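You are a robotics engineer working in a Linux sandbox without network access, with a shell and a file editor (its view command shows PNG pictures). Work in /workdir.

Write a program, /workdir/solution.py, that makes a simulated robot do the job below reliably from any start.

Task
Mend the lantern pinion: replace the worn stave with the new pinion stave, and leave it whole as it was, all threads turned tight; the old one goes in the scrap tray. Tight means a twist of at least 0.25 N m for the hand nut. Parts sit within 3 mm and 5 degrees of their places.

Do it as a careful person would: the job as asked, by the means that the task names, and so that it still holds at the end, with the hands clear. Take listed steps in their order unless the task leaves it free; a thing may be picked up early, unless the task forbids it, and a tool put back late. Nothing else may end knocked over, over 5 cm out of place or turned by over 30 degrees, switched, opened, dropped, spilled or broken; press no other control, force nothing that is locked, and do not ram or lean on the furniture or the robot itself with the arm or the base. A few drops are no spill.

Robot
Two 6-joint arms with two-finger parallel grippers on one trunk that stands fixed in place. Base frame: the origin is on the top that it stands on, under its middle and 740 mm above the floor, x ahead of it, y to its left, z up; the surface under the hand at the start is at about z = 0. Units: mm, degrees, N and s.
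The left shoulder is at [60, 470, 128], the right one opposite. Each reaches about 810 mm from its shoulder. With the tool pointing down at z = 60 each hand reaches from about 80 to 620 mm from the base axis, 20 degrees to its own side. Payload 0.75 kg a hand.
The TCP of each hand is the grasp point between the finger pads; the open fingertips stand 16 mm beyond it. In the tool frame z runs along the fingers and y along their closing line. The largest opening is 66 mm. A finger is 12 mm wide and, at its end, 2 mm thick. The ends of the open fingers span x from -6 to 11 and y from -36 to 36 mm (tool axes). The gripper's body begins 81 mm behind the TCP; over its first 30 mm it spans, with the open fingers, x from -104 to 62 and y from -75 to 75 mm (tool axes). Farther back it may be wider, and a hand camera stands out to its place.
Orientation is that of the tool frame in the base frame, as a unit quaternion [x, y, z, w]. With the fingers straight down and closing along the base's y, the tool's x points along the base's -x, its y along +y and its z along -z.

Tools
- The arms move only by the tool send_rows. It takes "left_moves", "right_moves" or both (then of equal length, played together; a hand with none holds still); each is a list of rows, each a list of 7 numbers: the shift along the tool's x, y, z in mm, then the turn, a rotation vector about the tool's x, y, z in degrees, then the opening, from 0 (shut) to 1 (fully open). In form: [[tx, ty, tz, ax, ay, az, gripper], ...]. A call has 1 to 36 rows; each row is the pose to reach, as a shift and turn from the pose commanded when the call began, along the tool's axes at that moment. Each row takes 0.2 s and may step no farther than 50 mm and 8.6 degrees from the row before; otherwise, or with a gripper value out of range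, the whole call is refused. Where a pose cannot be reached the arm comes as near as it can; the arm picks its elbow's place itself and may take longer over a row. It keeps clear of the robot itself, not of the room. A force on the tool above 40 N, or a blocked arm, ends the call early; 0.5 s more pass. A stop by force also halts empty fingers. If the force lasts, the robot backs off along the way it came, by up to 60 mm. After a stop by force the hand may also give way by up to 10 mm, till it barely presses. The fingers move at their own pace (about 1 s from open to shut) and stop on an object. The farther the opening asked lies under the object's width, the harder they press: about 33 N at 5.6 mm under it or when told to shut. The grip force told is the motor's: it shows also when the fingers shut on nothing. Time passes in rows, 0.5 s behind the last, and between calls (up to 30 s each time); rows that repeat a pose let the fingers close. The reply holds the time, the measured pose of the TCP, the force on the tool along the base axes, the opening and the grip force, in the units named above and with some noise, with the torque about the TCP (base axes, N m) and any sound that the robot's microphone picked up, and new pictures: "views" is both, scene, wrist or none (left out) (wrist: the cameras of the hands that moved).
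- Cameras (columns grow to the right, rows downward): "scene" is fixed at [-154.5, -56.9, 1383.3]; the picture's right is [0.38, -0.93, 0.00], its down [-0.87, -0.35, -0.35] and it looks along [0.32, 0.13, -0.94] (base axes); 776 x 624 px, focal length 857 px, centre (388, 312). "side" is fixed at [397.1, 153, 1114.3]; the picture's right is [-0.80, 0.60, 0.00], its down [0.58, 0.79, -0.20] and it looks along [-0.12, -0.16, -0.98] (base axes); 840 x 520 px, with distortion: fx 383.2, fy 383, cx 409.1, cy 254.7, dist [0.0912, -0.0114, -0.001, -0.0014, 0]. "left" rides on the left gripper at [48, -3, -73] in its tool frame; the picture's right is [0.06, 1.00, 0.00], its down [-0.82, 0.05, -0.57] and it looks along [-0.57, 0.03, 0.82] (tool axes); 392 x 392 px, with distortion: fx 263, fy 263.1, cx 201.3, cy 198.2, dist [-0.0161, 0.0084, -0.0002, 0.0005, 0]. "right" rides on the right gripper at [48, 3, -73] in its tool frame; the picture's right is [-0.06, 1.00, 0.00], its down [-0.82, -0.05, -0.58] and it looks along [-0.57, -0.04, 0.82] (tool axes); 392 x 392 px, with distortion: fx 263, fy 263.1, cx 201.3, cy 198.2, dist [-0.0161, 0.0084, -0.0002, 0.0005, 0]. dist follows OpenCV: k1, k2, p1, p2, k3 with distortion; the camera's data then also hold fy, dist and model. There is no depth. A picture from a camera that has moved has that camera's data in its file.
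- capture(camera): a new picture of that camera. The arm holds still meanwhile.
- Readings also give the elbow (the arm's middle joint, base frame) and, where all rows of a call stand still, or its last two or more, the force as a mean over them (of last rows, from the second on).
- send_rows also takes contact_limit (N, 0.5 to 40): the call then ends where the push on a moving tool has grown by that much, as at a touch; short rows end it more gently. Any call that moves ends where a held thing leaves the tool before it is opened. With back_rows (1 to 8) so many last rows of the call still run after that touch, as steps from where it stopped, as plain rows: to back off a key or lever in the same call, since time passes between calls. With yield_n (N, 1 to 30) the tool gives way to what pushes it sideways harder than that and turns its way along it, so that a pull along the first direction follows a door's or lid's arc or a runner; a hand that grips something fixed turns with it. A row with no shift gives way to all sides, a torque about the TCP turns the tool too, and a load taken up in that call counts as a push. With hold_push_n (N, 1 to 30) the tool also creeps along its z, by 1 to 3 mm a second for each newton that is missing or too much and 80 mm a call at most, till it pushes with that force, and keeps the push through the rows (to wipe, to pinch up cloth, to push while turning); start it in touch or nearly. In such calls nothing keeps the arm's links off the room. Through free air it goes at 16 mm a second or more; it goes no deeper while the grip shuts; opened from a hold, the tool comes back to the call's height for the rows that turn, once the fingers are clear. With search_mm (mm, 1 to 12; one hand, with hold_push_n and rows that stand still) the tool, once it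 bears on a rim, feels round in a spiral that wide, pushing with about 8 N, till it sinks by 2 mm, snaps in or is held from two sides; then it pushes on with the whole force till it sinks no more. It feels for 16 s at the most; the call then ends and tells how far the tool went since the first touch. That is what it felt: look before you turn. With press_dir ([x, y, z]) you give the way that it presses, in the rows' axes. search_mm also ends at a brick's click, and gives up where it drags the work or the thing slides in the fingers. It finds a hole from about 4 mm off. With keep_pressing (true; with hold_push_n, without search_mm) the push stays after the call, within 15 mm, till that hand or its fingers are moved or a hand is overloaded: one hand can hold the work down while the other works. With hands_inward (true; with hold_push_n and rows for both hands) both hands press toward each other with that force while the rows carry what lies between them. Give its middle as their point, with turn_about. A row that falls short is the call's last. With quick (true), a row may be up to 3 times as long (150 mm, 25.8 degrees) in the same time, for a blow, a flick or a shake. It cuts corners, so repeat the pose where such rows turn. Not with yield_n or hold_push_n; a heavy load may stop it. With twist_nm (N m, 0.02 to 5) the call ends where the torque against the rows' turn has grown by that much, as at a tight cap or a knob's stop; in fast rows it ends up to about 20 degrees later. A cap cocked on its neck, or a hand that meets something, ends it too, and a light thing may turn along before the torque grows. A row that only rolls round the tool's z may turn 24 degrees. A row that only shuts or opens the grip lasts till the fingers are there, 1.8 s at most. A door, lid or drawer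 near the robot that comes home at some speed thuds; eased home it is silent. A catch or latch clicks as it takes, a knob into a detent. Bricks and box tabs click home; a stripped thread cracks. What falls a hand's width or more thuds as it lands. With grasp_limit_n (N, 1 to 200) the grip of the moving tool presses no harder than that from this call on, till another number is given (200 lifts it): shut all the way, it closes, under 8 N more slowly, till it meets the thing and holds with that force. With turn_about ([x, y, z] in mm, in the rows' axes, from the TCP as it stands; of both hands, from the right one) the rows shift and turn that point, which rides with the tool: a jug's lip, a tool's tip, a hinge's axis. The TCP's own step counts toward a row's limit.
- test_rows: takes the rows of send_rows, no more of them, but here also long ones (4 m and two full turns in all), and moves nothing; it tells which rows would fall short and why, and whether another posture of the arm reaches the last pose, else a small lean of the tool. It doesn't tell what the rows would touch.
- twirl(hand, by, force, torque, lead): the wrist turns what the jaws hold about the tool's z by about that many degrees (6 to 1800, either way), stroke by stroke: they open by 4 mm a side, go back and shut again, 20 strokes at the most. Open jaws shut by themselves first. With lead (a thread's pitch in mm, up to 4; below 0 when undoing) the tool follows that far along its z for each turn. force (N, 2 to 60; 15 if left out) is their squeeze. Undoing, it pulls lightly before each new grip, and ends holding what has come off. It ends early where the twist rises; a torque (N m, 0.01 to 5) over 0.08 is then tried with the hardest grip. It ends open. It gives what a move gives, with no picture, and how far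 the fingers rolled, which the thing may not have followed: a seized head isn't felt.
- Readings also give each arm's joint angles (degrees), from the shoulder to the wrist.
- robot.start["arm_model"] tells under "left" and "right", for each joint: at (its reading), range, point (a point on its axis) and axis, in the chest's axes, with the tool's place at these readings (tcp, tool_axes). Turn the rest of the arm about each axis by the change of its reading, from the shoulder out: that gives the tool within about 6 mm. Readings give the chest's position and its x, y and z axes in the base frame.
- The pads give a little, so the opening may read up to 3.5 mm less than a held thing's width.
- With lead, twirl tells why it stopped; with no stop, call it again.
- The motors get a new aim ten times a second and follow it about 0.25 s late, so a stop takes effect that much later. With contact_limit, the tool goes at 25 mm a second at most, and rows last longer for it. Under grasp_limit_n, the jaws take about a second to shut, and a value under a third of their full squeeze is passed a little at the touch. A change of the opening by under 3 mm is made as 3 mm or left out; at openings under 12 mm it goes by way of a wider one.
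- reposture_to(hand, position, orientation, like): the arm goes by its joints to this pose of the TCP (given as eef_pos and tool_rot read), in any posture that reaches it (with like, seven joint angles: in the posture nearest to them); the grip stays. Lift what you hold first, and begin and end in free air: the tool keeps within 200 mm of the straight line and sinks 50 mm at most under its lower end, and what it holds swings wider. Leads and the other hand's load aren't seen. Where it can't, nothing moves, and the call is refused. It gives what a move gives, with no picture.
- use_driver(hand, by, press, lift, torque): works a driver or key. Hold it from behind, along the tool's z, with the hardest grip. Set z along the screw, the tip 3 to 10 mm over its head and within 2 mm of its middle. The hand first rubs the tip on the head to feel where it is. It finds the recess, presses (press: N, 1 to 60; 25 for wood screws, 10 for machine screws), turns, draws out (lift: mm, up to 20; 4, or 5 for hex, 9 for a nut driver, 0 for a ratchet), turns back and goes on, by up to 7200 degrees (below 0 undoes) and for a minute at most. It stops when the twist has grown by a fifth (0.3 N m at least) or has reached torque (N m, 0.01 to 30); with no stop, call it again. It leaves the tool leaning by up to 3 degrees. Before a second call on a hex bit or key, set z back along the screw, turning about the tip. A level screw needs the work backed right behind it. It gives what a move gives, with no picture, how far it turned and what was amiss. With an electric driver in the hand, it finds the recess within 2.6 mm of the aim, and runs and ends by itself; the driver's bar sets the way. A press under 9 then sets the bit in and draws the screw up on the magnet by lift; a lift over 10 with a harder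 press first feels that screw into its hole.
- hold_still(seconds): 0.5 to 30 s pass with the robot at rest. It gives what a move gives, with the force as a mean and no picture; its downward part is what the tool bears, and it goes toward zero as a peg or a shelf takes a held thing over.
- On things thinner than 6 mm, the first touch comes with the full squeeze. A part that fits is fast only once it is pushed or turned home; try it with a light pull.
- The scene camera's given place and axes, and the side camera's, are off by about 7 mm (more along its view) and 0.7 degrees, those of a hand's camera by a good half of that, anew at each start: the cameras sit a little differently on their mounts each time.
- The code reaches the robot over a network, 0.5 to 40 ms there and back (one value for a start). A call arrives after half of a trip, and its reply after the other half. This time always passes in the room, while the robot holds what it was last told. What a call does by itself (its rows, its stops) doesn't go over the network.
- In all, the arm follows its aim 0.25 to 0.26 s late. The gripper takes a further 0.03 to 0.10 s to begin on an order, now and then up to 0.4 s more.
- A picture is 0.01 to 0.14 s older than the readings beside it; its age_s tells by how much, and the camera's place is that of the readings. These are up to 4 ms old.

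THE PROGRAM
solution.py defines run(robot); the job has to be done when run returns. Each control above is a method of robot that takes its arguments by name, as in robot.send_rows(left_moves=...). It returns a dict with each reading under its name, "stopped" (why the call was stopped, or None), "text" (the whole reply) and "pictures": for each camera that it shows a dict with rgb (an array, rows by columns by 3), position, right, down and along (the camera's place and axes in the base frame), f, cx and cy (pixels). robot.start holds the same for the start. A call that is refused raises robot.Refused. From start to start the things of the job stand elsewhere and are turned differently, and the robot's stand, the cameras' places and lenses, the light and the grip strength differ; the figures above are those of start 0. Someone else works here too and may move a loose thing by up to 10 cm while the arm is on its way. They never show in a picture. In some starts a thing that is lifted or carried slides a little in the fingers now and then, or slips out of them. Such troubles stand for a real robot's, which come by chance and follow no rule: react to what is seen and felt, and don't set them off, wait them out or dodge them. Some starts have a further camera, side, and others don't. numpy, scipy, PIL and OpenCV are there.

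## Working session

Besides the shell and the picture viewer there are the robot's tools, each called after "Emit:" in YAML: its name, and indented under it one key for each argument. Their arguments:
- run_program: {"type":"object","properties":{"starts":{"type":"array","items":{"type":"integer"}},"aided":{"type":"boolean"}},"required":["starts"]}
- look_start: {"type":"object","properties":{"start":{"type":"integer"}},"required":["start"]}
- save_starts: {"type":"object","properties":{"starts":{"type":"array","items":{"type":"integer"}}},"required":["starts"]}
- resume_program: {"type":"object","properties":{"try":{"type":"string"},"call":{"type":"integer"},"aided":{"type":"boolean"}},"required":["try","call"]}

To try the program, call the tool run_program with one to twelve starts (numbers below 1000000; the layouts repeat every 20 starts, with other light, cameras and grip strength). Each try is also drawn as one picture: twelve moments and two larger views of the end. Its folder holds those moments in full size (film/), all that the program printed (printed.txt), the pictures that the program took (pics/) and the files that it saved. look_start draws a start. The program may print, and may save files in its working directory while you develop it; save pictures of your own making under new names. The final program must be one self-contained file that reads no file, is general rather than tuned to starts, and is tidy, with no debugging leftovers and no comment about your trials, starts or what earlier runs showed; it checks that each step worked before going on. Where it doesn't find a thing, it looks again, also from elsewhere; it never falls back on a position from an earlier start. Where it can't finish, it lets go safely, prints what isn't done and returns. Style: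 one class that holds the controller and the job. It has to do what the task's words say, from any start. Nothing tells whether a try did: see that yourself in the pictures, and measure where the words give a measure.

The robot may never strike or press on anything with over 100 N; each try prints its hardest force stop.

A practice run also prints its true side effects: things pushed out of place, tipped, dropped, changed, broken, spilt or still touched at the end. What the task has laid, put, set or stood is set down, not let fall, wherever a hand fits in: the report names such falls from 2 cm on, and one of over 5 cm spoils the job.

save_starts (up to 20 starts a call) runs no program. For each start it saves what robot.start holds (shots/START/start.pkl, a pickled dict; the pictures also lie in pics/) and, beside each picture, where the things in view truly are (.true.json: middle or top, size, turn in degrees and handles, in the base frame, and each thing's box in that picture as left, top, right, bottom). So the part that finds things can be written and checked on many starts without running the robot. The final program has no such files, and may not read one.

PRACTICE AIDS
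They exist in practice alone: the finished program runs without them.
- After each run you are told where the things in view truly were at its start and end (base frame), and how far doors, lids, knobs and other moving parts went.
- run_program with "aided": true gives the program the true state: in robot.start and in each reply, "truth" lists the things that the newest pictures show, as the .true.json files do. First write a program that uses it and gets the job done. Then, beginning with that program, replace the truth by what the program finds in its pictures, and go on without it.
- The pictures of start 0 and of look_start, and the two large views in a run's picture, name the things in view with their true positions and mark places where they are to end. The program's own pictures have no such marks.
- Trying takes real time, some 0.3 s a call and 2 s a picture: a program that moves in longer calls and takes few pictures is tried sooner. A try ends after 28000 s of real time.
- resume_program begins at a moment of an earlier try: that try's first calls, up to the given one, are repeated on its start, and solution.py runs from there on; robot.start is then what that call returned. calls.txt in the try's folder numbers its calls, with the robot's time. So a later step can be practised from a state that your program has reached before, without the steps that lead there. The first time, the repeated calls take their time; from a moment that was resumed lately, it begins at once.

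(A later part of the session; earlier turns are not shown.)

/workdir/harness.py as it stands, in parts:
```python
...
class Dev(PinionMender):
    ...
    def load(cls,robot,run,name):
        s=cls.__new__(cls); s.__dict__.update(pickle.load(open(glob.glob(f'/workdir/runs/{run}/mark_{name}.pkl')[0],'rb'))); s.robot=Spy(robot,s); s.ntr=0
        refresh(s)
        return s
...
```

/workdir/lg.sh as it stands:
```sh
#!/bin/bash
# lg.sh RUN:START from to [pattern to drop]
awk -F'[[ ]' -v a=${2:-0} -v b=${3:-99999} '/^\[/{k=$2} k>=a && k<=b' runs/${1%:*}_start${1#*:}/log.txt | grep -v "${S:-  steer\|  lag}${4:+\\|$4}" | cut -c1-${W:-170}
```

Emit:
run_program:
  starts: [33,39,30,21,34,25,28,29]
  aided: true

```text
start 33: the program ran to its end; ended at 501 s after 380 calls; force stops 0; side effects: none; picture: runs/021_start33/film.png
truly, at the start (base frame, mm): pinion stave middle [300.0, -145.0, 55.0], turned -90.0 degrees; pinion stave middle [290.0, 19.0, 104.0], turned -90.0 degrees; pinion stave middle [326.0, 39.0, 104.0], turned -90.0 degrees; pinion stave middle [326.0, 80.0, 104.0], turned -90.0 degrees; pinion stave middle [290.0, 101.0, 104.0], turned -90.0 degrees; pinion stave middle [254.0, 80.0, 104.0], turned -90.0 degrees; top disc middle [290.0, 60.0, 151.0], turned -90.0 degrees; thick washer middle [290.0, 60.0, 172.0], turned -90.0 degrees; hand nut middle [290.0, 60.0, 185.0], turned -90.0 degrees; thread cap middle [290.0, 60.0, 206.0], turned -90.0 degrees; worn stave middle [254.0, 39.0, 104.0], turned -90.0 degrees; scrap tray top [260.0, 330.0, 16.0], turned -90.0 degrees; scrap tray middle [260.0, 330.0, 28.0], turned -90.0 degrees; pinion stand middle [290.0, 60.0, 109.0], turned -90.0 degrees; pinion repair board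 middle [345.0, 60.0, 12.0], turned -90.0 degrees
truly, at the end (base frame, mm): pinion stave middle [300.0, -145.0, 55.0], turned -90.0 degrees; pinion stave middle [288.0, 21.0, 104.0], turned -90.0 degrees; pinion stave middle [324.0, 42.0, 104.0], turned -90.0 degrees; pinion stave middle [324.0, 83.0, 104.0], turned -90.0 degrees; pinion stave middle [289.0, 103.0, 104.0], turned -90.0 degrees; pinion stave middle [253.0, 83.0, 104.0], turned -90.0 degrees; top disc middle [423.0, 220.0, 29.0], turned -58.0 degrees; thick washer middle [459.0, 108.0, 16.0], turned -65.0 degrees; hand nut middle [314.0, 205.0, 21.0], turned -124.0 degrees; thread cap middle [225.0, 200.0, 22.0], turned -82.0 degrees; worn stave middle [253.0, 42.0, 104.0], turned -90.0 degrees; scrap tray top [260.0, 330.0, 16.0], turned -90.0 degrees; pinion stand middle [289.0, 62.0, 109.0], turned -90.0 degrees; scrap tray middle [260.0, 330.0, 28.0], turned -90.0 degrees; pinion repair board middle [345.0, 60.0, 12.0], turned -90.0 degrees
Trouble: the hand nut has left the fingers.
  at call 219
Traceback (most recent call last):
  File "/workdir/harness.py", line 59, in go
    try: self.mend(first)
         ~~~~~~~~~^^^^^^^
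  File "/tmp/built_47426414.py", line 1881, in mend
    self.attempt(*steps[0][1:])
    ~~~~~~~~~~~~^^^^^^^^^^^^^^^
  File "/tmp/built_47426414.py", line 1846, in attempt
    return action(*arguments)
  File "/tmp/built_47426414.py", line 1789, in scrap
    self.fetch(worn, [arm], lambda arm: self.plan_grip(arm, worn, worn.T, (45, 50, 40, 55, 35, 30), HOVER))
    ~~~~~~~~~~^^^^^^^^^^^^^^^^^^^^^^^^^^^^^^^^^^^^^^^^^^^^^^^^^^^^^^^^^^^^^^^^^^^^^^^^^^^^^^^^^^^^^^^^^^^^^
  File "/tmp/built_47426414.py", line 1718, in fetch
    poses = [part.T] + [part.T @ overturned(part)] * (part.kind == "stave" and tilt_of(part.T) > 45)
                       ~~~~~~~~~~~~~~~~~~~~~~~~~~~~^~~~~~~~~~~~~~~~~~~~~~~~~~~~~~~~~~~~~~~~~~~~~~~~~
TypeError: can't multiply sequence by non-int of type 'numpy.bool'

start 39: the program ran to its end; ended at 550 s after 440 calls; force stops 0; side effects: none; picture: runs/021_start39/film.png
truly, at the start (base frame, mm): pinion stave middle [300.0, -195.0, 55.0], turned -90.0 degrees; pinion stave middle [290.0, -31.0, 104.0], turned -90.0 degrees; pinion stave middle [326.0, -11.0, 104.0], turned -90.0 degrees; pinion stave middle [326.0, 30.0, 104.0], turned -90.0 degrees; pinion stave middle [290.0, 51.0, 104.0], turned -90.0 degrees; pinion stave middle [254.0, 30.0, 104.0], turned -90.0 degrees; top disc middle [290.0, 10.0, 151.0], turned -90.0 degrees; thick washer middle [290.0, 10.0, 172.0], turned -90.0 degrees; hand nut middle [290.0, 10.0, 185.0], turned -90.0 degrees; thread cap middle [290.0, 10.0, 206.0], turned -90.0 degrees; worn stave middle [254.0, -11.0, 104.0], turned -90.0 degrees; scrap tray top [260.0, 280.0, 16.0], turned -90.0 degrees; scrap tray middle [260.0, 280.0, 28.0], turned -90.0 degrees; pinion stand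 middle [290.0, 10.0, 109.0], turned -90.0 degrees; pinion repair board middle [345.0, 10.0, 12.0], turned -90.0 degrees; pinion leaflet middle [635.0, 284.0, 133.0], turned -90.0 degrees
truly, at the end (base frame, mm): pinion stave middle [300.0, -195.0, 55.0], turned -90.0 degrees; pinion stave middle [290.0, -30.0, 104.0], turned -90.0 degrees; pinion stave middle [325.0, -10.0, 104.0], turned -90.0 degrees; pinion stave middle [325.0, 31.0, 104.0], turned -90.0 degrees; pinion stave middle [290.0, 52.0, 104.0], turned -90.0 degrees; pinion stave middle [254.0, 31.0, 104.0], turned -90.0 degrees; top disc middle [404.0, 178.0, 29.0], turned -63.0 degrees; thick washer middle [387.0, 300.0, 16.0], turned -51.0 degrees; hand nut middle [462.0, 278.0, 21.0], turned 154.0 degrees; thread cap middle [225.0, 151.0, 22.0], turned -87.0 degrees; worn stave middle [254.0, -10.0, 104.0], turned -90.0 degrees; scrap tray top [260.0, 280.0, 16.0], turned -90.0 degrees; pinion stand middle [290.0, 11.0, 109.0], turned -90.0 degrees; scrap tray middle [260.0, 280.0, 28.0], turned -90.0 degrees; pinion repair board middle [345.0, 10.0, 12.0], turned -90.0 degrees
Trouble: the hand nut has left the fingers.
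  at call 200
Traceback (most recent call last):
  File "/workdir/harness.py", line 59, in go
    try: self.mend(first)
         ~~~~~~~~~^^^^^^^
  File "/tmp/built_32228714.py", line 1881, in mend
    self.attempt(*steps[0][1:])
    ~~~~~~~~~~~~^^^^^^^^^^^^^^^
  File "/tmp/built_32228714.py", line 1846, in attempt
    return action(*arguments)
  File "/tmp/built_32228714.py", line 1789, in scrap
    self.fetch(worn, [arm], lambda arm: self.plan_grip(arm, worn, worn.T, (45, 50, 40, 55, 35, 30), HOVER))
    ~~~~~~~~~~^^^^^^^^^^^^^^^^^^^^^^^^^^^^^^^^^^^^^^^^^^^^^^^^^^^^^^^^^^^^^^^^^^^^^^^^^^^^^^^^^^^^^^^^^^^^^
  File "/tmp/built_32228714.py", line 1718, in fetch
    poses = [part.T] + [part.T @ overturned(part)] * (part.kind == "stave" and tilt_of(part.T) > 45)
                       ~~~~~~~~~~~~~~~~~~~~~~~~~~~~^~~~~~~~~~~~~~~~~~~~~~~~~~~~~~~~~~~~~~~~~~~~~~~~~
TypeError: can't multiply sequence by non-int of type 'numpy.bool'

start 30: the program ran to its end; ended at 501 s after 413 calls; force stops 0; side effects: none; picture: runs/021_start30/film.png
truly, at the start (base frame, mm): pinion stave middle [300.0, -295.0, 55.0], turned -90.0 degrees; pinion stave middle [290.0, -131.0, 104.0], turned -90.0 degrees; pinion stave middle [326.0, -110.0, 104.0], turned -90.0 degrees; pinion stave middle [326.0, -69.0, 104.0], turned -90.0 degrees; pinion stave middle [290.0, -49.0, 104.0], turned -90.0 degrees; pinion stave middle [255.0, -69.0, 104.0], turned -90.0 degrees; top disc middle [290.0, -90.0, 151.0], turned -90.0 degrees; thick washer middle [290.0, -90.0, 172.0], turned -90.0 degrees; hand nut middle [290.0, -90.0, 185.0], turned -90.0 degrees; thread cap middle [290.0, -90.0, 206.0], turned -90.0 degrees; worn stave middle [255.0, -110.0, 104.0],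 turned -90.0 degrees; scrap tray top [260.0, 180.0, 16.0], turned -90.0 degrees; pinion stand middle [290.0, -90.0, 109.0], turned -90.0 degrees; pinion repair board middle [345.0, -90.0, 12.0], turned -90.0 degrees; scrap tray middle [260.0, 180.0, 28.0], turned -90.0 degrees
truly, at the end (base frame, mm): pinion stave middle [300.0, -295.0, 55.0], turned -90.0 degrees; pinion stave middle [286.0, -137.0, 104.0], turned -90.0 degrees; pinion stave middle [322.0, -116.0, 104.0], turned -90.0 degrees; pinion stave middle [321.0, -75.0, 104.0], turned -90.0 degrees; pinion stave middle [285.0, -55.0, 104.0], turned -89.0 degrees; pinion stave middle [250.0, -76.0, 104.0], turned -90.0 degrees; top disc middle [443.0, -178.0, 29.0], turned -121.0 degrees; thick washer middle [468.0, -360.0, 16.0], turned -143.0 degrees; hand nut middle [233.0, -234.0, 21.0], turned 172.0 degrees; thread cap middle [457.0, -288.0, 22.0], turned -132.0 degrees; worn stave middle [250.0, -117.0, 104.0], turned -90.0 degrees; scrap tray top [260.0, 180.0, 16.0], turned -90.0 degrees; pinion stand middle [286.0, -96.0, 109.0], turned -90.0 degrees; scrap tray middle [260.0, 180.0, 28.0], turned -90.0 degrees; pinion repair board middle [345.0, -90.0, 12.0], turned -90.0 degrees
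Trouble: the thread cap doesn't come up.
  at call 52
Traceback (most recent call last):
  File "/workdir/harness.py", line 59, in go
    try: self.mend(first)
         ~~~~~~~~~^^^^^^^
  File "/tmp/built_86483651.py", line 1881, in mend
    self.attempt(*steps[0][1:])
    ~~~~~~~~~~~~^^^^^^^^^^^^^^^
  File "/tmp/built_86483651.py", line 1846, in attempt
    return action(*arguments)
  File "/tmp/built_86483651.py", line 1789, in scrap
    self.fetch(worn, [arm], lambda arm: self.plan_grip(arm, worn, worn.T, (45, 50, 40, 55, 35, 30), HOVER))
    ~~~~~~~~~~^^^^^^^^^^^^^^^^^^^^^^^^^^^^^^^^^^^^^^^^^^^^^^^^^^^^^^^^^^^^^^^^^^^^^^^^^^^^^^^^^^^^^^^^^^^^^
  File "/tmp/built_86483651.py", line 1718, in fetch
    poses = [part.T] + [part.T @ overturned(part)] * (part.kind == "stave" and tilt_of(part.T) > 45)
                       ~~~~~~~~~~~~~~~~~~~~~~~~~~~~^~~~~~~~~~~~~~~~~~~~~~~~~~~~~~~~~~~~~~~~~~~~~~~~~
TypeError: can't multiply sequence by non-int of type 'numpy.bool'

start 21: the program ran to its end; ended at 465 s after 367 calls; force stops 0; side effects: none; picture: runs/021_start21/film.png
truly, at the start (base frame, mm): pinion stave middle [300.0, -245.0, 55.0], turned -90.0 degrees; pinion stave middle [290.0, -81.0, 104.0], turned -90.0 degrees; pinion stave middle [326.0, -61.0, 104.0], turned -90.0 degrees; pinion stave middle [326.0, -20.0, 104.0], turned -90.0 degrees; pinion stave middle [290.0, 1.0, 104.0], turned -90.0 degrees; pinion stave middle [254.0, -20.0, 104.0], turned -90.0 degrees; top disc middle [290.0, -40.0, 151.0], turned -90.0 degrees; thick washer middle [290.0, -40.0, 172.0], turned -90.0 degrees; hand nut middle [290.0, -40.0, 185.0], turned -90.0 degrees; thread cap middle [290.0, -40.0, 206.0], turned -90.0 degrees; worn stave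 middle [254.0, -61.0, 104.0], turned -90.0 degrees; scrap tray top [260.0, 230.0, 16.0], turned -90.0 degrees; pinion stand middle [290.0, -40.0, 109.0], turned -90.0 degrees; pinion repair board middle [345.0, -40.0, 12.0], turned -90.0 degrees; scrap tray middle [260.0, 230.0, 28.0], turned -90.0 degrees
truly, at the end (base frame, mm): pinion stave middle [300.0, -245.0, 55.0], turned -90.0 degrees; pinion stave middle [288.0, -84.0, 104.0], turned -90.0 degrees; pinion stave middle [324.0, -63.0, 104.0], turned -90.0 degrees; pinion stave middle [324.0, -22.0, 104.0], turned -90.0 degrees; pinion stave middle [288.0, -2.0, 104.0], turned -90.0 degrees; pinion stave middle [253.0, -23.0, 104.0], turned -90.0 degrees; top disc middle [443.0, -128.0, 29.0], turned -116.0 degrees; thick washer middle [468.0, -320.0, 16.0], turned -137.0 degrees; hand nut middle [462.0, -239.0, 21.0], turned 151.0 degrees; thread cap middle [216.0, -179.0, 22.0], turned -94.0 degrees; worn stave middle [253.0, -64.0, 104.0], turned -90.0 degrees; scrap tray top [260.0, 230.0, 16.0], turned -90.0 degrees; pinion stand middle [288.0, -43.0, 109.0], turned -90.0 degrees; scrap tray middle [260.0, 230.0, 28.0], turned -90.0 degrees; pinion repair board middle [345.0, -40.0, 12.0], turned -90.0 degrees; pinion leaflet middle [640.0, 200.0, 133.0], turned -88.0 degrees
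Traceback (most recent call last):
  File "/workdir/harness.py", line 59, in go
    try: self.mend(first)
         ~~~~~~~~~^^^^^^^
  File "/tmp/built_41251519.py", line 1881, in mend
    self.attempt(*steps[0][1:])
    ~~~~~~~~~~~~^^^^^^^^^^^^^^^
  File "/tmp/built_41251519.py", line 1846, in attempt
    return action(*arguments)
  File "/tmp/built_41251519.py", line 1789, in scrap
    self.fetch(worn, [arm], lambda arm: self.plan_grip(arm, worn, worn.T, (45, 50, 40, 55, 35, 30), HOVER))
    ~~~~~~~~~~^^^^^^^^^^^^^^^^^^^^^^^^^^^^^^^^^^^^^^^^^^^^^^^^^^^^^^^^^^^^^^^^^^^^^^^^^^^^^^^^^^^^^^^^^^^^^
  File "/tmp/built_41251519.py", line 1718, in fetch
    poses = [part.T] + [part.T @ overturned(part)] * (part.kind == "stave" and tilt_of(part.T) > 45)
                       ~~~~~~~~~~~~~~~~~~~~~~~~~~~~^~~~~~~~~~~~~~~~~~~~~~~~~~~~~~~~~~~~~~~~~~~~~~~~~
TypeError: can't multiply sequence by non-int of type 'numpy.bool'

start 34: the program ran to its end; ended at 462 s after 365 calls; force stops 0; side effects: none; picture: runs/021_start34/film.png
truly, at the start (base frame, mm): pinion stave middle [300.0, -295.0, 55.0], turned -90.0 degrees; pinion stave middle [290.0, -131.0, 104.0], turned -90.0 degrees; pinion stave middle [326.0, -111.0, 104.0], turned -90.0 degrees; pinion stave middle [326.0, -70.0, 104.0], turned -90.0 degrees; pinion stave middle [290.0, -49.0, 104.0], turned -90.0 degrees; pinion stave middle [254.0, -70.0, 104.0], turned -90.0 degrees; top disc middle [290.0, -90.0, 151.0], turned -90.0 degrees; thick washer middle [290.0, -90.0, 172.0], turned -90.0 degrees; hand nut middle [290.0, -90.0, 185.0], turned -90.0 degrees; thread cap middle [290.0, -90.0, 206.0], turned -90.0 degrees; worn stave middle [254.0, -111.0, 104.0], turned -90.0 degrees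; scrap tray top [260.0, 180.0, 16.0], turned -90.0 degrees; pinion stand middle [290.0, -90.0, 109.0], turned -90.0 degrees; pinion repair board middle [345.0, -90.0, 12.0], turned -90.0 degrees
truly, at the end (base frame, mm): pinion stave middle [300.0, -295.0, 55.0], turned -90.0 degrees; pinion stave middle [289.0, -132.0, 104.0], turned -90.0 degrees; pinion stave middle [325.0, -112.0, 104.0], turned -90.0 degrees; pinion stave middle [325.0, -71.0, 104.0], turned -90.0 degrees; pinion stave middle [289.0, -50.0, 104.0], turned -90.0 degrees; pinion stave middle [254.0, -71.0, 104.0], turned -90.0 degrees; top disc middle [443.0, -178.0, 29.0], turned -121.0 degrees; thick washer middle [468.0, -360.0, 16.0], turned -143.0 degrees; hand nut middle [223.0, -227.0, 21.0], turned 176.0 degrees; thread cap middle [456.0, -289.0, 22.0], turned -133.0 degrees; worn stave middle [254.0, -112.0, 104.0], turned -90.0 degrees; scrap tray top [260.0, 180.0, 16.0], turned -90.0 degrees; pinion stand middle [289.0, -91.0, 109.0], turned -90.0 degrees; scrap tray middle [260.0, 180.0, 28.0], turned -90.0 degrees; pinion repair board middle [345.0, -90.0, 12.0], turned -90.0 degrees; yellow gift box front wall middle [92.0, -90.0, -108.0], turned to -0.0 degrees (shut 90.0, open 0.0)
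truly, parts that move: yellow gift box front wall turns from 90 (shut) to 0 (open) degrees: -0 at the start, -0 to -0 on the way, -0 at the end
Traceback (most recent call last):
  File "/workdir/harness.py", line 59, in go
    try: self.mend(first)
         ~~~~~~~~~^^^^^^^
  File "/tmp/built_22269353.py", line 1881, in mend
    self.attempt(*steps[0][1:])
    ~~~~~~~~~~~~^^^^^^^^^^^^^^^
  File "/tmp/built_22269353.py", line 1846, in attempt
    return action(*arguments)
  File "/tmp/built_22269353.py", line 1789, in scrap
    self.fetch(worn, [arm], lambda arm: self.plan_grip(arm, worn, worn.T, (45, 50, 40, 55, 35, 30), HOVER))
    ~~~~~~~~~~^^^^^^^^^^^^^^^^^^^^^^^^^^^^^^^^^^^^^^^^^^^^^^^^^^^^^^^^^^^^^^^^^^^^^^^^^^^^^^^^^^^^^^^^^^^^^
  File "/tmp/built_22269353.py", line 1718, in fetch
    poses = [part.T] + [part.T @ overturned(part)] * (part.kind == "stave" and tilt_of(part.T) > 45)
                       ~~~~~~~~~~~~~~~~~~~~~~~~~~~~^~~~~~~~~~~~~~~~~~~~~~~~~~~~~~~~~~~~~~~~~~~~~~~~~
TypeError: can't multiply sequence by non-int of type 'numpy.bool'

start 25: the program ran to its end; ended at 461 s after 367 calls; force stops 0; side effects: none; picture: runs/021_start25/film.png
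truly, at the start (base frame, mm): pinion stave middle [300.0, -245.0, 55.0], turned -90.0 degrees; pinion stave middle [290.0, -81.0, 104.0], turned -90.0 degrees; pinion stave middle [326.0, -60.0, 104.0], turned -90.0 degrees; pinion stave middle [326.0, -19.0, 104.0], turned -90.0 degrees; pinion stave middle [290.0, 1.0, 104.0], turned -90.0 degrees; pinion stave middle [255.0, -19.0, 104.0], turned -90.0 degrees; top disc middle [290.0, -40.0, 151.0], turned -90.0 degrees; thick washer middle [290.0, -40.0, 172.0], turned -90.0 degrees; hand nut middle [290.0, -40.0, 185.0], turned -90.0 degrees; thread cap middle [290.0, -40.0, 206.0], turned -90.0 degrees; worn stave middle [255.0, -60.0, 104.0], turned -90.0 degrees; scrap tray top [260.0, 230.0, 16.0], turned -90.0 degrees; pinion stand middle [290.0, -40.0, 109.0], turned -90.0 degrees; pinion repair board middle [345.0, -40.0, 12.0], turned -90.0 degrees; scrap tray middle [260.0, 230.0, 28.0], turned -90.0 degrees
truly, at the end (base frame, mm): pinion stave middle [300.0, -245.0, 55.0], turned -90.0 degrees; pinion stave middle [290.0, -81.0, 104.0], turned -90.0 degrees; pinion stave middle [325.0, -61.0, 104.0], turned -90.0 degrees; pinion stave middle [325.0, -20.0, 104.0], turned -90.0 degrees; pinion stave middle [290.0, 1.0, 104.0], turned -90.0 degrees; pinion stave middle [254.0, -20.0, 104.0], turned -90.0 degrees; top disc middle [446.0, -127.0, 29.0], turned -116.0 degrees; thick washer middle [470.0, -360.0, 16.0], turned -141.0 degrees; hand nut middle [464.0, -279.0, 21.0], turned 145.0 degrees; thread cap middle [226.0, -178.0, 22.0], turned -97.0 degrees; worn stave middle [254.0, -61.0, 104.0], turned -90.0 degrees; scrap tray top [260.0, 230.0, 16.0], turned -90.0 degrees; pinion stand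 middle [290.0, -40.0, 109.0], turned -90.0 degrees; scrap tray middle [260.0, 230.0, 28.0], turned -90.0 degrees; pinion repair board middle [345.0, -40.0, 12.0], turned -90.0 degrees; pinion leaflet middle [645.0, 196.0, 133.0], turned -91.0 degrees
Traceback (most recent call last):
  File "/workdir/harness.py", line 59, in go
    try: self.mend(first)
         ~~~~~~~~~^^^^^^^
  File "/tmp/built_10391208.py", line 1881, in mend
    self.attempt(*steps[0][1:])
    ~~~~~~~~~~~~^^^^^^^^^^^^^^^
  File "/tmp/built_10391208.py", line 1846, in attempt
    return action(*arguments)
  File "/tmp/built_10391208.py", line 1789, in scrap
    self.fetch(worn, [arm], lambda arm: self.plan_grip(arm, worn, worn.T, (45, 50, 40, 55, 35, 30), HOVER))
    ~~~~~~~~~~^^^^^^^^^^^^^^^^^^^^^^^^^^^^^^^^^^^^^^^^^^^^^^^^^^^^^^^^^^^^^^^^^^^^^^^^^^^^^^^^^^^^^^^^^^^^^
  File "/tmp/built_10391208.py", line 1718, in fetch
    poses = [part.T] + [part.T @ overturned(part)] * (part.kind == "stave" and tilt_of(part.T) > 45)
                       ~~~~~~~~~~~~~~~~~~~~~~~~~~~~^~~~~~~~~~~~~~~~~~~~~~~~~~~~~~~~~~~~~~~~~~~~~~~~~
TypeError: can't multiply sequence by non-int of type 'numpy.bool'

start 28: the program ran to its end; ended at 531 s after 440 calls; force stops 2, the hardest at 40 N; side effects: none; picture: runs/021_start28/film.png
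truly, at the start (base frame, mm): pinion stave middle [300.0, -245.0, 55.0], turned -90.0 degrees; pinion stave middle [290.0, -81.0, 104.0], turned -90.0 degrees; pinion stave middle [326.0, -61.0, 104.0], turned -90.0 degrees; pinion stave middle [326.0, -20.0, 104.0], turned -90.0 degrees; pinion stave middle [290.0, 1.0, 104.0], turned -90.0 degrees; pinion stave middle [254.0, -20.0, 104.0], turned -90.0 degrees; top disc middle [290.0, -40.0, 151.0], turned -90.0 degrees; thick washer middle [290.0, -40.0, 172.0], turned -90.0 degrees; hand nut middle [290.0, -40.0, 185.0], turned -90.0 degrees; thread cap middle [290.0, -40.0, 206.0], turned -90.0 degrees; worn stave middle [254.0, -61.0, 104.0], turned -90.0 degrees; scrap tray top [260.0, 230.0, 16.0], turned -90.0 degrees; scrap tray middle [260.0, 230.0, 28.0], turned -90.0 degrees
truly, at the end (base frame, mm): pinion stave middle [300.0, -245.0, 55.0], turned -90.0 degrees; pinion stave middle [287.0, -86.0, 104.0], turned -90.0 degrees; pinion stave middle [323.0, -65.0, 104.0], turned -90.0 degrees; pinion stave middle [322.0, -24.0, 104.0], turned -90.0 degrees; pinion stave middle [287.0, -4.0, 104.0], turned -90.0 degrees; pinion stave middle [251.0, -25.0, 104.0], turned -90.0 degrees; top disc middle [443.0, -128.0, 29.0], turned -116.0 degrees; thick washer middle [468.0, -330.0, 16.0], turned -138.0 degrees; hand nut middle [463.0, -248.0, 21.0], turned 148.0 degrees; thread cap middle [218.0, -178.0, 22.0], turned -94.0 degrees; worn stave middle [252.0, -66.0, 104.0], turned -90.0 degrees; scrap tray top [260.0, 230.0, 16.0], turned -90.0 degrees; pinion stand middle [287.0, -45.0, 109.0], turned -90.0 degrees; scrap tray middle [260.0, 230.0, 28.0], turned -90.0 degrees; pinion repair board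 middle [345.0, -40.0, 12.0], turned -90.0 degrees
Trouble: the thread cap doesn't come up.
  at call 49
Trouble: the thread cap doesn't come up.
  at call 87
Traceback (most recent call last):
  File "/workdir/harness.py", line 59, in go
    try: self.mend(first)
         ~~~~~~~~~^^^^^^^
  File "/tmp/built_71193445.py", line 1881, in mend
    self.attempt(*steps[0][1:])
    ~~~~~~~~~~~~^^^^^^^^^^^^^^^
  File "/tmp/built_71193445.py", line 1846, in attempt
    return action(*arguments)
  File "/tmp/built_71193445.py", line 1789, in scrap
    self.fetch(worn, [arm], lambda arm: self.plan_grip(arm, worn, worn.T, (45, 50, 40, 55, 35, 30), HOVER))
    ~~~~~~~~~~^^^^^^^^^^^^^^^^^^^^^^^^^^^^^^^^^^^^^^^^^^^^^^^^^^^^^^^^^^^^^^^^^^^^^^^^^^^^^^^^^^^^^^^^^^^^^
  File "/tmp/built_71193445.py", line 1718, in fetch
    poses = [part.T] + [part.T @ overturned(part)] * (part.kind == "stave" and tilt_of(part.T) > 45)
                       ~~~~~~~~~~~~~~~~~~~~~~~~~~~~^~~~~~~~~~~~~~~~~~~~~~~~~~~~~~~~~~~~~~~~~~~~~~~~~
TypeError: can't multiply sequence by non-int of type 'numpy.bool'

start 29: the program ran to its end; ended at 207 s after 189 calls; force stops 0; side effects: none; picture: runs/021_start29/film.png
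truly, at the start (base frame, mm): pinion stave middle [300.0, -245.0, 55.0], turned -90.0 degrees; pinion stave middle [290.0, -81.0, 104.0], turned -90.0 degrees; pinion stave middle [326.0, -61.0, 104.0], turned -90.0 degrees; pinion stave middle [326.0, -20.0, 104.0], turned -90.0 degrees; pinion stave middle [290.0, 1.0, 104.0], turned -90.0 degrees; pinion stave middle [254.0, -20.0, 104.0], turned -90.0 degrees; top disc middle [290.0, -40.0, 151.0], turned -90.0 degrees; thick washer middle [290.0, -40.0, 172.0], turned -90.0 degrees; hand nut middle [290.0, -40.0, 185.0], turned -90.0 degrees; thread cap middle [290.0, -40.0, 206.0], turned -90.0 degrees; worn stave middle [254.0, -61.0, 104.0], turned -90.0 degrees; scrap tray top [260.0, 230.0, 16.0], turned -90.0 degrees; pinion stand middle [290.0, -40.0, 109.0], turned -90.0 degrees; pinion repair board middle [345.0, -40.0, 12.0], turned -90.0 degrees; scrap tray middle [260.0, 230.0, 28.0], turned -90.0 degrees
truly, at the end (base frame, mm): pinion stave middle [300.0, -245.0, 55.0], turned -90.0 degrees; pinion stave middle [281.0, -99.0, 104.0], turned -90.0 degrees; pinion stave middle [316.0, -78.0, 104.0], turned -90.0 degrees; pinion stave middle [316.0, -37.0, 104.0], turned -90.0 degrees; pinion stave middle [280.0, -17.0, 104.0], turned -90.0 degrees; pinion stave middle [245.0, -38.0, 104.0], turned -90.0 degrees; top disc middle [280.0, -58.0, 151.0], turned -90.0 degrees; thick washer middle [280.0, -58.0, 172.0], turned -90.0 degrees; hand nut middle [280.0, -58.0, 185.0], turned -90.0 degrees; thread cap middle [280.0, -58.0, 206.0], turned -88.0 degrees; worn stave middle [245.0, -79.0, 104.0], turned -90.0 degrees; scrap tray top [260.0, 230.0, 16.0], turned -90.0 degrees; scrap tray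 middle [260.0, 230.0, 28.0], turned -90.0 degrees
Trouble: the thread cap doesn't come up.
  at call 52
Trouble: the thread cap doesn't come up.
  at call 79
Trouble: the thread cap doesn't come up.
  at call 105
Trouble: the thread cap doesn't come up.
  at call 135
Trouble: the thread cap doesn't come up.
  at call 160
Trouble: the thread cap doesn't come up.
  at call 187
Stopped, as the thread cap doesn't come up. Not done: taking off the thread cap; taking off the hand nut; taking off the washer; taking off the top disc; finding the worn stave; scrapping the worn stave; putting in the new stave; putting in the top disc; putting in the washer; putting in the hand nut; tightening the hand nut; putting on the thread cap.
```

```bash
cd /workdir; S=xx W=150 ./lg.sh 021:29 28 56 "route\|chosen"; python3 - <<'E'
import pickle
def raw(run):
    out=[]
    with open(f'/workdir/runs/{run}/raw.pkl','rb') as f:
        while True:
            try: out.append(pickle.load(f))
            except EOFError: return out
for c,n,a,r,cmd in raw('021_start29'):
    if 32<=c<=52 and n=='send_rows': print(c,r['right_eef_pos'],r['right_contact_force'],r['right_grip_width'],r['right_grip_force'],cmd['right'][:3,3].round(1))
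E
```

```text
[28 67s]   steer [ -1.   -2.1 -13.2] [ 0.2 -0.1 -0.1] [3.3 6.  7.6] [-0.03  0.04 -0.38 -0.27  0.42  0.29]
[29 68s]   steer [-1.8 -1.2 -6.8] [ 0.5 -0.3 -0. ] [5.  9.1 7.9] [-0.17  0.59 -0.79 -0.23  0.67  0.22]
[30 68s]   steer [-1.8 -0.7 -1.2] [ 0.8 -0.5  0. ] [ 5.2 10.8  7. ] [-0.31  0.99 -0.93 -0.17  0.73  0.11]
[31 69s]   steer [-1.6 -0.7  2.3] [ 0.9 -0.5  0. ] [ 9.4 15.1  7. ] [-0.32  1.47 -1.04 -0.34  0.81  0.07]
[32 70s]   steer [-0.4 -0.6  7.2] [ 0.9 -0.8  0. ] [12.1 19.7  7.7] [-0.31  1.83 -0.71 -0.32  0.61  0.05]
[33 71s]   steer [-1.  -0.1  3.9] [ 0.3 -0.3  0. ] [10.2 18.4  7.4] [-0.39  1.68 -0.44 -0.28  0.29 -0.01]
[34 71s]   steer [-1.   0.   3.8] [ 0.2 -0.2  0. ] [ 5.9 10.4 -0.7] [-0.45  1.64 -0.05 -0.33 -0.11 -0.09]
[35 72s] look right 150 162 moved [-0.12  0.17 -0.13] strain 0.6
[35 72s] part thread cap 59 71 [0.  0.1 0.3] [-0.1  0.  -0. ] [290.5 -44.6 196.2]
      true [290.0, -40.0, 206.0] yaw -90.0 tilt 0
[35 72s]   steer [ -0.9  -0.1 -18.3] [ 0.2 -0.2  0. ] [ 5.   8.8 -0.1] [-0.45  1.61 -0.05 -0.33 -0.12 -0.09]
[36 73s]   steer [  0.1   0.  -16.4] [ 0.2 -0.2 -0. ] [11.1 20.1  6.9] [-0.43  1.67 -0.56 -0.32  0.4  -0.11]
[37 74s]   steer [  0.1  -0.4 -12.5] [ 0.2 -0.2  0. ] [11.4 18.8  7.2] [-0.39  1.75 -0.69 -0.35  0.42 -0.03]
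[38 74s]   steer [ 1.1 -0.  -9.5] [ 0.3 -0.2  0. ] [11.1 19.   7.5] [-0.27  1.67 -0.75 -0.4   0.57  0.05]
[39 75s]   steer [ 0.9 -0.3 -5.2] [ 0.2 -0.2  0. ] [ 9.7 17.4  6.7] [-0.18  1.63 -0.63 -0.42  0.43  0.16]
[40 76s]   steer [ 0.8 -0.4 -3.2] [ 0.1 -0.1  0.1] [ 9.3 17.1  6.9] [-0.11  1.54 -0.55 -0.42  0.34  0.23]
[41 77s]   steer [ 0.6 -0.5 -1.4] [ 0.1 -0.1  0.1] [ 7.8 17.   6.3] [-0.05  1.59 -0.56 -0.45  0.32  0.31]
[42 78s]   steer [ 0.  0. 22.] [0. 0. 0.] [ 6.9 14.9  2.8] [-0.09  1.52 -0.45 -0.56  0.22  0.29]
[43 79s]   steer [ 0.1 -0.  22. ] [-0. -0. -0.] [ -3.   -4.4 -17. ] [-0.1   1.47  0.2  -0.52 -0.37  0.28]
[44 79s]   steer [ 0.7  1.5 21.7] [ 0.4 -0.3  0. ] [ -8.6 -15.2 -27.1] [-0.12  1.5   0.6  -0.5  -0.3   0.29]
[45 80s]   steer [ 1.2  2.1 21.9] [ 0.8 -0.5  0. ] [ -9.9 -17.9 -28.9] [-0.11  1.47  1.18 -0.52 -0.45  0.28]
[47 82s]   steer [ 0.   0.  26.9] [0. 0. 0.] [ -7.8 -13.2  -7.6] [-0.01  0.01 -0.12 -0.16  0.14  0.1 ]
[48 83s]   steer [ 0.3  0.5 22.8] [ 0.1 -0.1  0. ] [ -7.3 -13.5  -8.8] [-0.   -0.03  0.08 -0.17  0.13  0.13]
[49 84s]   steer [-0.1  0.3 15.1] [-0.1  0.1 -0. ] [ -9.  -15.8 -10. ] [-0.04 -0.16 -0.2  -0.18  0.25  0.07]
[50 85s]   steer [-0.3 -0.4 11.4] [-0.1  0.1 -0.1] [ -9.8 -16.6  -8.7] [-0.03 -0.08 -0.06 -0.18  0.01  0.07]
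[51 85s]   steer [-1.   0.2  4.8] [-0.2  0.1 -0.1] [ -9.7 -16.   -9.3] [-0.15 -0.15 -0.26 -0.15  0.22 -0.05]
[52 86s]   steer [-1.8  0.5 -0.2] [-0.1  0.1 -0.1] [-10.9 -15.5  -9. ] [-0.26 -0.05 -0.43 -0.15  0.38 -0.17]
[52 86s] TROUBLE the thread cap doesn't come up
[52 86s] MARK t1 call 52
[53 88s]   lag [ 2.1 -1.2  4.5] [-0.23  0.39 -1.5  -0.1   1.29 -0.2 ] [ 0.09  0.14 -0.5   0.09  0.44  0.09]
[54 88s] stand moved [-1.24 -2.24  0.06]
[54 88s] look right 148 161 moved [-0.04 -0.    0.02] strain 0.4
[54 88s] part thread cap 56 71 [ 0.1  0.3 -0.3] [-0.   0.1  0. ] [289.3 -46.6 195.9]
      true [289.0, -42.0, 206.0] yaw -90.0 tilt 0
[54 88s]   steer [ -3.4  -1.1 -27.9] [0.2 0.1 0.1] [ -9.1 -16.1 -11. ] [-0.17 -0.    0.01 -0.12 -0.04 -0.16]
[55 89s]   steer [ -3.3  -1.5 -23.8] [ 0.4 -0.   0.2] [3.9 6.  7.8] [-0.36  0.65 -0.98 -0.1   0.46 -0.26]
[56 90s]   steer [-2.  -1.6 -9.7] [ 1.1 -0.5  0.2] [ 9.9 15.3  8.4] [-0.44  1.3  -0.13 -0.02 -0.21 -0.37]
32 [292.8, -41.2, 228.6] [12.1, 19.7, 7.7] 43.9 0.1 [289.1 -41.8 240.4]
33 [293.3, -41.9, 231.9] [10.2, 18.4, 7.4] 43.9 0.0 [287.9 -42.3 240.4]
34 [293.3, -42.0, 232.0] [5.9, 10.4, -0.7] 43.9 0.1 [287.8 -42.9 243.7]
35 [293.3, -42.0, 232.2] [5.0, 8.8, -0.1] 43.9 0.0 [287.1 -42.8 245.4]
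36 [292.3, -42.1, 230.3] [11.1, 20.1, 6.9] 43.9 0.1 [287.1 -42.8 245.4]
37 [292.3, -41.7, 226.4] [11.4, 18.8, 7.2] 43.9 0.0 [286.5 -42.8 241.4]
38 [291.3, -42.1, 223.4] [11.1, 19.0, 7.5] 43.9 0.1 [286.6 -42.8 237.4]
39 [291.5, -41.8, 219.1] [9.7, 17.4, 6.7] 43.9 0.0 [286.6 -43.1 233.4]
40 [291.6, -41.7, 217.1] [9.3, 17.1, 6.9] 43.9 0.0 [287.3 -43.2 229.4]
41 [291.8, -41.7, 215.3] [7.8, 17.0, 6.3] 43.9 0.1 [288.  -43.2 227.1]
42 [292.4, -42.1, 215.3] [6.9, 14.9, 2.8] 20.5 33.1 [288.5 -43.5 225.7]
43 [292.3, -42.1, 215.3] [-3.0, -4.4, -17.0] 20.5 32.9 [288.5 -43.5 225.7]
44 [291.8, -43.4, 215.6] [-8.6, -15.2, -27.1] 20.5 32.8 [288.5 -43.5 228.7]
45 [291.4, -43.9, 215.5] [-9.9, -17.9, -28.9] 20.5 32.9 [288.5 -43.5 231.7]
46 [291.5, -44.0, 215.5] [-8.3, -14.6, -2.8] 20.5 33.4 [288.8 -43.  234.7]
47 [291.9, -44.3, 216.1] [-7.8, -13.2, -7.6] 44.2 0.1 [291.4 -43.9 215.5]
48 [291.6, -44.7, 220.2] [-7.3, -13.5, -8.8] 44.2 0.1 [291.4 -43.9 215.5]
49 [292.0, -44.6, 227.9] [-9.0, -15.8, -10.0] 44.2 0.1 [291.4 -43.8 220.5]
50 [292.2, -43.9, 231.6] [-9.8, -16.6, -8.7] 44.2 0.1 [291.4 -43.6 225.5]
51 [292.9, -44.5, 238.2] [-9.7, -16.0, -9.3] 44.2 0.0 [291.4 -43.5 230.5]
52 [293.7, -44.7, 243.2] [-10.9, -15.5, -9.0] 44.2 0.1 [291.5 -43.3 235.5]
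```

```bash
cd /workdir && ls && wc -l src/*.py && cat harness.py && cat dev.py && cat lg.sh && cat ed.py
```

```text
__pycache__
big.py
bundle.pkl
bundle.py
bundle2.py
calib_model.py
caltest.py
chk.py
dev.py
ed.py
edit1.py
err.pkl
err1.py
err2.py
exp.py
fing1.py
fing2.py
fing3.py
harness.py
kin.py
lagfit.py
lg.sh
montage.py
old
ov.py
pics
plot.py
probe4.py
runs
shapefit.py
shots
shp.py
sid.py
sid2.py
sid3.py
sid4.py
sid5.py
solution.py
src
start0
t1.py
t10.py
t11.py
t2.py
t3.py
t4.py
t5.py
t6.py
t7.py
t8.py
t9.py
view
   85 src/a_geo.py
  418 src/b_vis.py
  195 src/c_parts.py
  203 src/d_arm.py
  163 src/e_robot.py
  187 src/f_see.py
  140 src/g_plan.py
  208 src/h_handle.py
  282 src/i_job.py
 1881 total
"""dev harness: logging, overlays, checkpoints"""
from dev import *
import traceback
STD=('_eef','_tool_rot','joint','elbow','chest','moment','contact_force','grip_width','grip_force','mean force')
def refresh(s):
    for p in s.parts.values():
        p.__dict__.update(vars(KINDS[p.kind]))
        p.warm=p.kind not in('washer','tray') and p.name!='worn stave'
        if p.name=='worn stave': p.shape=WORN_STAVE
def marked(run,name):
    s=PinionMender.__new__(PinionMender); s.__dict__.update(pickle.load(open(glob.glob(f'/workdir/runs/{run}/mark_{name}.pkl')[0],'rb'))); refresh(s)
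    s.note=lambda *w:print(*w); return s
class Spy:
    def __init__(s,robot,job): s.r=robot; s.job=job; s.start=robot.start; s.Refused=robot.Refused
    def __getattr__(s,n):
        def f(**a):
            j=s.job; j.calls+=1; r=getattr(s.r,n)(**a)
            if r.get('truth') and r.get('pictures'):
                j.truth=r['truth']
                with open('truth.txt','a') as f: f.write(f"[{j.calls}] "+'; '.join(f"{t['name']} {t['centre']} {t.get('yaw')} {t.get('tilt')}" for t in r['truth'] if 'centre' in t)+'\n')
            odd=[l for l in r['text'].split('\n') if not any(x in l for x in STD) and not l.startswith('t:') and l.strip()]
            if odd and n!='capture' and (r.get('stopped') or not r.get('pictures') or 'heard' in r['text']):
                j.note('SAID',n,{k:v for k,v in a.items() if 'moves' not in k},' | '.join(odd))
            with open('raw.pkl','ab') as f: pickle.dump((j.calls,n,a,{k:v for k,v in r.items() if k not in('pictures','truth')},{x.hand:x.command for x in j.arms}),f)
            return r
        return f
class Dev(PinionMender):
    calls=0; nk=0; ntr=0; most=8
    def __init__(self,robot): super().__init__(Spy(robot,self))
    def note(self,*w):
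        with open('log.txt','a') as f: f.write(f"[{self.calls} {self.reply.get('t',0):.0f}s] "+' '.join(str(x) for x in w)+'\n')
        if w[0] in('held','part','found'): self.tru(w[1])
    def trouble(self,t):
        self.note('TROUBLE',t); self.ntr+=1; print('  at call',self.calls); self.mark(f't{self.ntr}')
        if self.ntr>=self.most: raise KeyboardInterrupt
    def tru(self,name):
        p=self.parts.get(name); tn={'washer':'thick washer','new stave':'pinion stave'}.get(name,name)
        c=[t for t in getattr(self,'truth',[]) if t['name']==tn and 'centre' in t]
        T=p.T if p.T is not None else next((self.tool(a)@p.in_hand for a in self.arms if a.held is p),None)
        if c and T is not None:
            m=apply(T,UP*p.height/2); t=min(c,key=lambda t:np.linalg.norm(m-t['centre']))
            with open('log.txt','a') as f: f.write(f"      true {t['centre']} yaw {t.get('yaw')} tilt {t.get('tilt')}\n")
    def keep(self,name,pic,items):
        os.makedirs('ov',exist_ok=True); self.nk+=1; b=f'ov/{self.calls:04d}_{self.nk:03d}_{name}'
        cv2.imwrite(b+'.jpg',overlay(pic,items,2 if pic.size[0]<500 else 1,text=f'{self.calls} {name}'),[1,90])
        pickle.dump((dict(rgb=pic.rgb,f=pic.f,centre=pic.centre,dist=pic.dist,eye=pic.eye,blind=pic.blind,solids=pic.solids),
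            {k:(p.T,getattr(p,'in_hand',None)) for k,p in self.parts.items()},self.stand,{a.hand:(self.tool(a),a.width) for a in self.arms},[it[1] for it in items],
            self.state() if name in('look',) else None,pic.arm.hand),open(b+'.pkl','wb'))
    def state(self): return {k:v for k,v in self.__dict__.items() if k not in('robot','reply')}
    def mark(self,name):
        d={k:v for k,v in self.__dict__.items() if k!='robot'}
        pickle.dump(d,open(f'mark_{name}.pkl','wb')); self.note('MARK',name,'call',self.calls)
    @classmethod
    def load(cls,robot,run,name):
        s=cls.__new__(cls); s.__dict__.update(pickle.load(open(glob.glob(f'/workdir/runs/{run}/mark_{name}.pkl')[0],'rb'))); s.robot=Spy(robot,s); s.ntr=0
        refresh(s)
        return s
    def go(self,first=0):
        try: self.mend(first)
        except KeyboardInterrupt: print('too many troubles')
        except Exception: print(traceback.format_exc())
def repic(d):
    pic=picture(dict(rgb=d['rgb'],f=d['f'][0],fy=d['f'][1],cx=d['centre'][0]+.5,cy=d['centre'][1]+.5,dist=d['dist'],position=d['eye'][:3,3],right=d['eye'][:3,0],down=d['eye'][:3,1],along=d['eye'][:3,2]))
    pic.blind=d['blind']; pic.solids=d.get('solids',[]); return pic
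def at(run,call):
    """the job and the picture as they were at a look"""
    f=sorted(glob.glob(f'/workdir/runs/{run}/ov/{call:04d}_*_look.pkl'))[0]; d=pickle.load(open(f,'rb'))
    s=PinionMender.__new__(PinionMender); s.__dict__.update(d[5]); s.reply={}
    refresh(s)
    s.note=lambda *w:print(*w); pic=repic(d[0]); pic.arm=[a for a in s.arms if a.hand==d[6]][0]; pic.sure=True
    return s,pic
import sys,pickle,glob,json,time,os
_src='\n\n'.join(open(_f).read().strip('\n')+'\n' for _f in sorted(glob.glob('/workdir/src/[a-z]_*.py')))
_p=f'/tmp/built_{abs(hash(_src))%10**8}.py'; open(_p,'w').write(_src); exec(compile(_src,_p,'exec'))
np.set_printoptions(precision=2,suppress=True,linewidth=200)
def overlay(pic,items,scale=2.5,crop=None,text=None,blind=False):
    rgb=pic.rgb.copy()
    if blind: rgb[pic.blind>0,2]=np.maximum(rgb[pic.blind>0,2],110)
    im=cv2.resize(rgb,None,fx=scale,fy=scale,interpolation=cv2.INTER_CUBIC)[:,:,::-1].copy()
    cols=[(0,255,0),(255,0,255),(255,255,0),(0,255,255),(0,0,255)]
    for k,it in enumerate(items):
        idx,pts,px,nr=lay(pic,it[0],it[1],it[2] if len(it)>2 else ())
        for p in px: cv2.circle(im,tuple(np.round(((p+0.5)*scale-0.5)*16).astype(int)),int(16*1.1),cols[k%5],-1,cv2.LINE_AA,4)
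    if crop is not None:
        a=[int(c*scale) for c in crop]; im=im[max(a[1],0):a[3],max(a[0],0):a[2]].copy()
    if text: cv2.putText(im,text,(4,14),0,0.5,(0,255,255),1,cv2.LINE_AA)
    return im
def grid(ims,out='/workdir/view/m.png',cols=3):
    h=max(i.shape[0] for i in ims); w=max(i.shape[1] for i in ims); rows=(len(ims)+cols-1)//cols
    W=np.zeros((rows*h,cols*w,3),np.uint8)
    for k,i in enumerate(ims): W[(k//cols)*h:(k//cols)*h+i.shape[0],(k%cols)*w:(k%cols)*w+i.shape[1]]=i
    cv2.imwrite(out,W)
def stand_true(i):
    t=json.load(open(f'/workdir/shots/{i%20}/pics/000_scene.true.json'))
    c=[x for x in t['things'] if x['name']=='top disc'][0]['centre']; return upright(c[0],c[1],0)
#!/bin/bash
# lg.sh RUN:START from to [pattern to drop]
awk -F'[[ ]' -v a=${2:-0} -v b=${3:-99999} '/^\[/{k=$2} k>=a && k<=b' runs/${1%:*}_start${1#*:}/log.txt | grep -v "${S:-  steer\|  lag}${4:+\\|$4}" | cut -c1-${W:-170}
"""rep(file, old, new): exact, unique replacement in src files"""
import glob
def rep(old,new,count=1):
    hits=[f for f in glob.glob('/workdir/src/[a-z]_*.py') if old in open(f).read()]
    assert len(hits)==1,(len(hits),old[:60])
    s=open(hits[0]).read(); assert count==0 or s.count(old)==count,(s.count(old),old[:60])
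    open(hits[0],'w').write(s.replace(old,new))
def redef(name,new,indent=''):
    """replaces a whole function or method"""
    import re
    head=f'\n{indent}def {name}('
    hits=[f for f in glob.glob('/workdir/src/[a-z]_*.py') if head in '\n'+open(f).read()]
    assert len(hits)==1,(hits,name)
    s='\n'+open(hits[0]).read(); a=s.index(head)+1
    m=re.compile(r'\n+(?= {0,%d}\S)'%len(indent)).search(s,a); b=m.start() if m else len(s.rstrip('\n'))
    s=s[:a]+new.strip('\n')+s[b:] if new.strip() else s[:a]+s[b:].lstrip('\n')
    open(hits[0],'w').write(s[1:])
def meth(name,new): redef(name,new,'    ')
```

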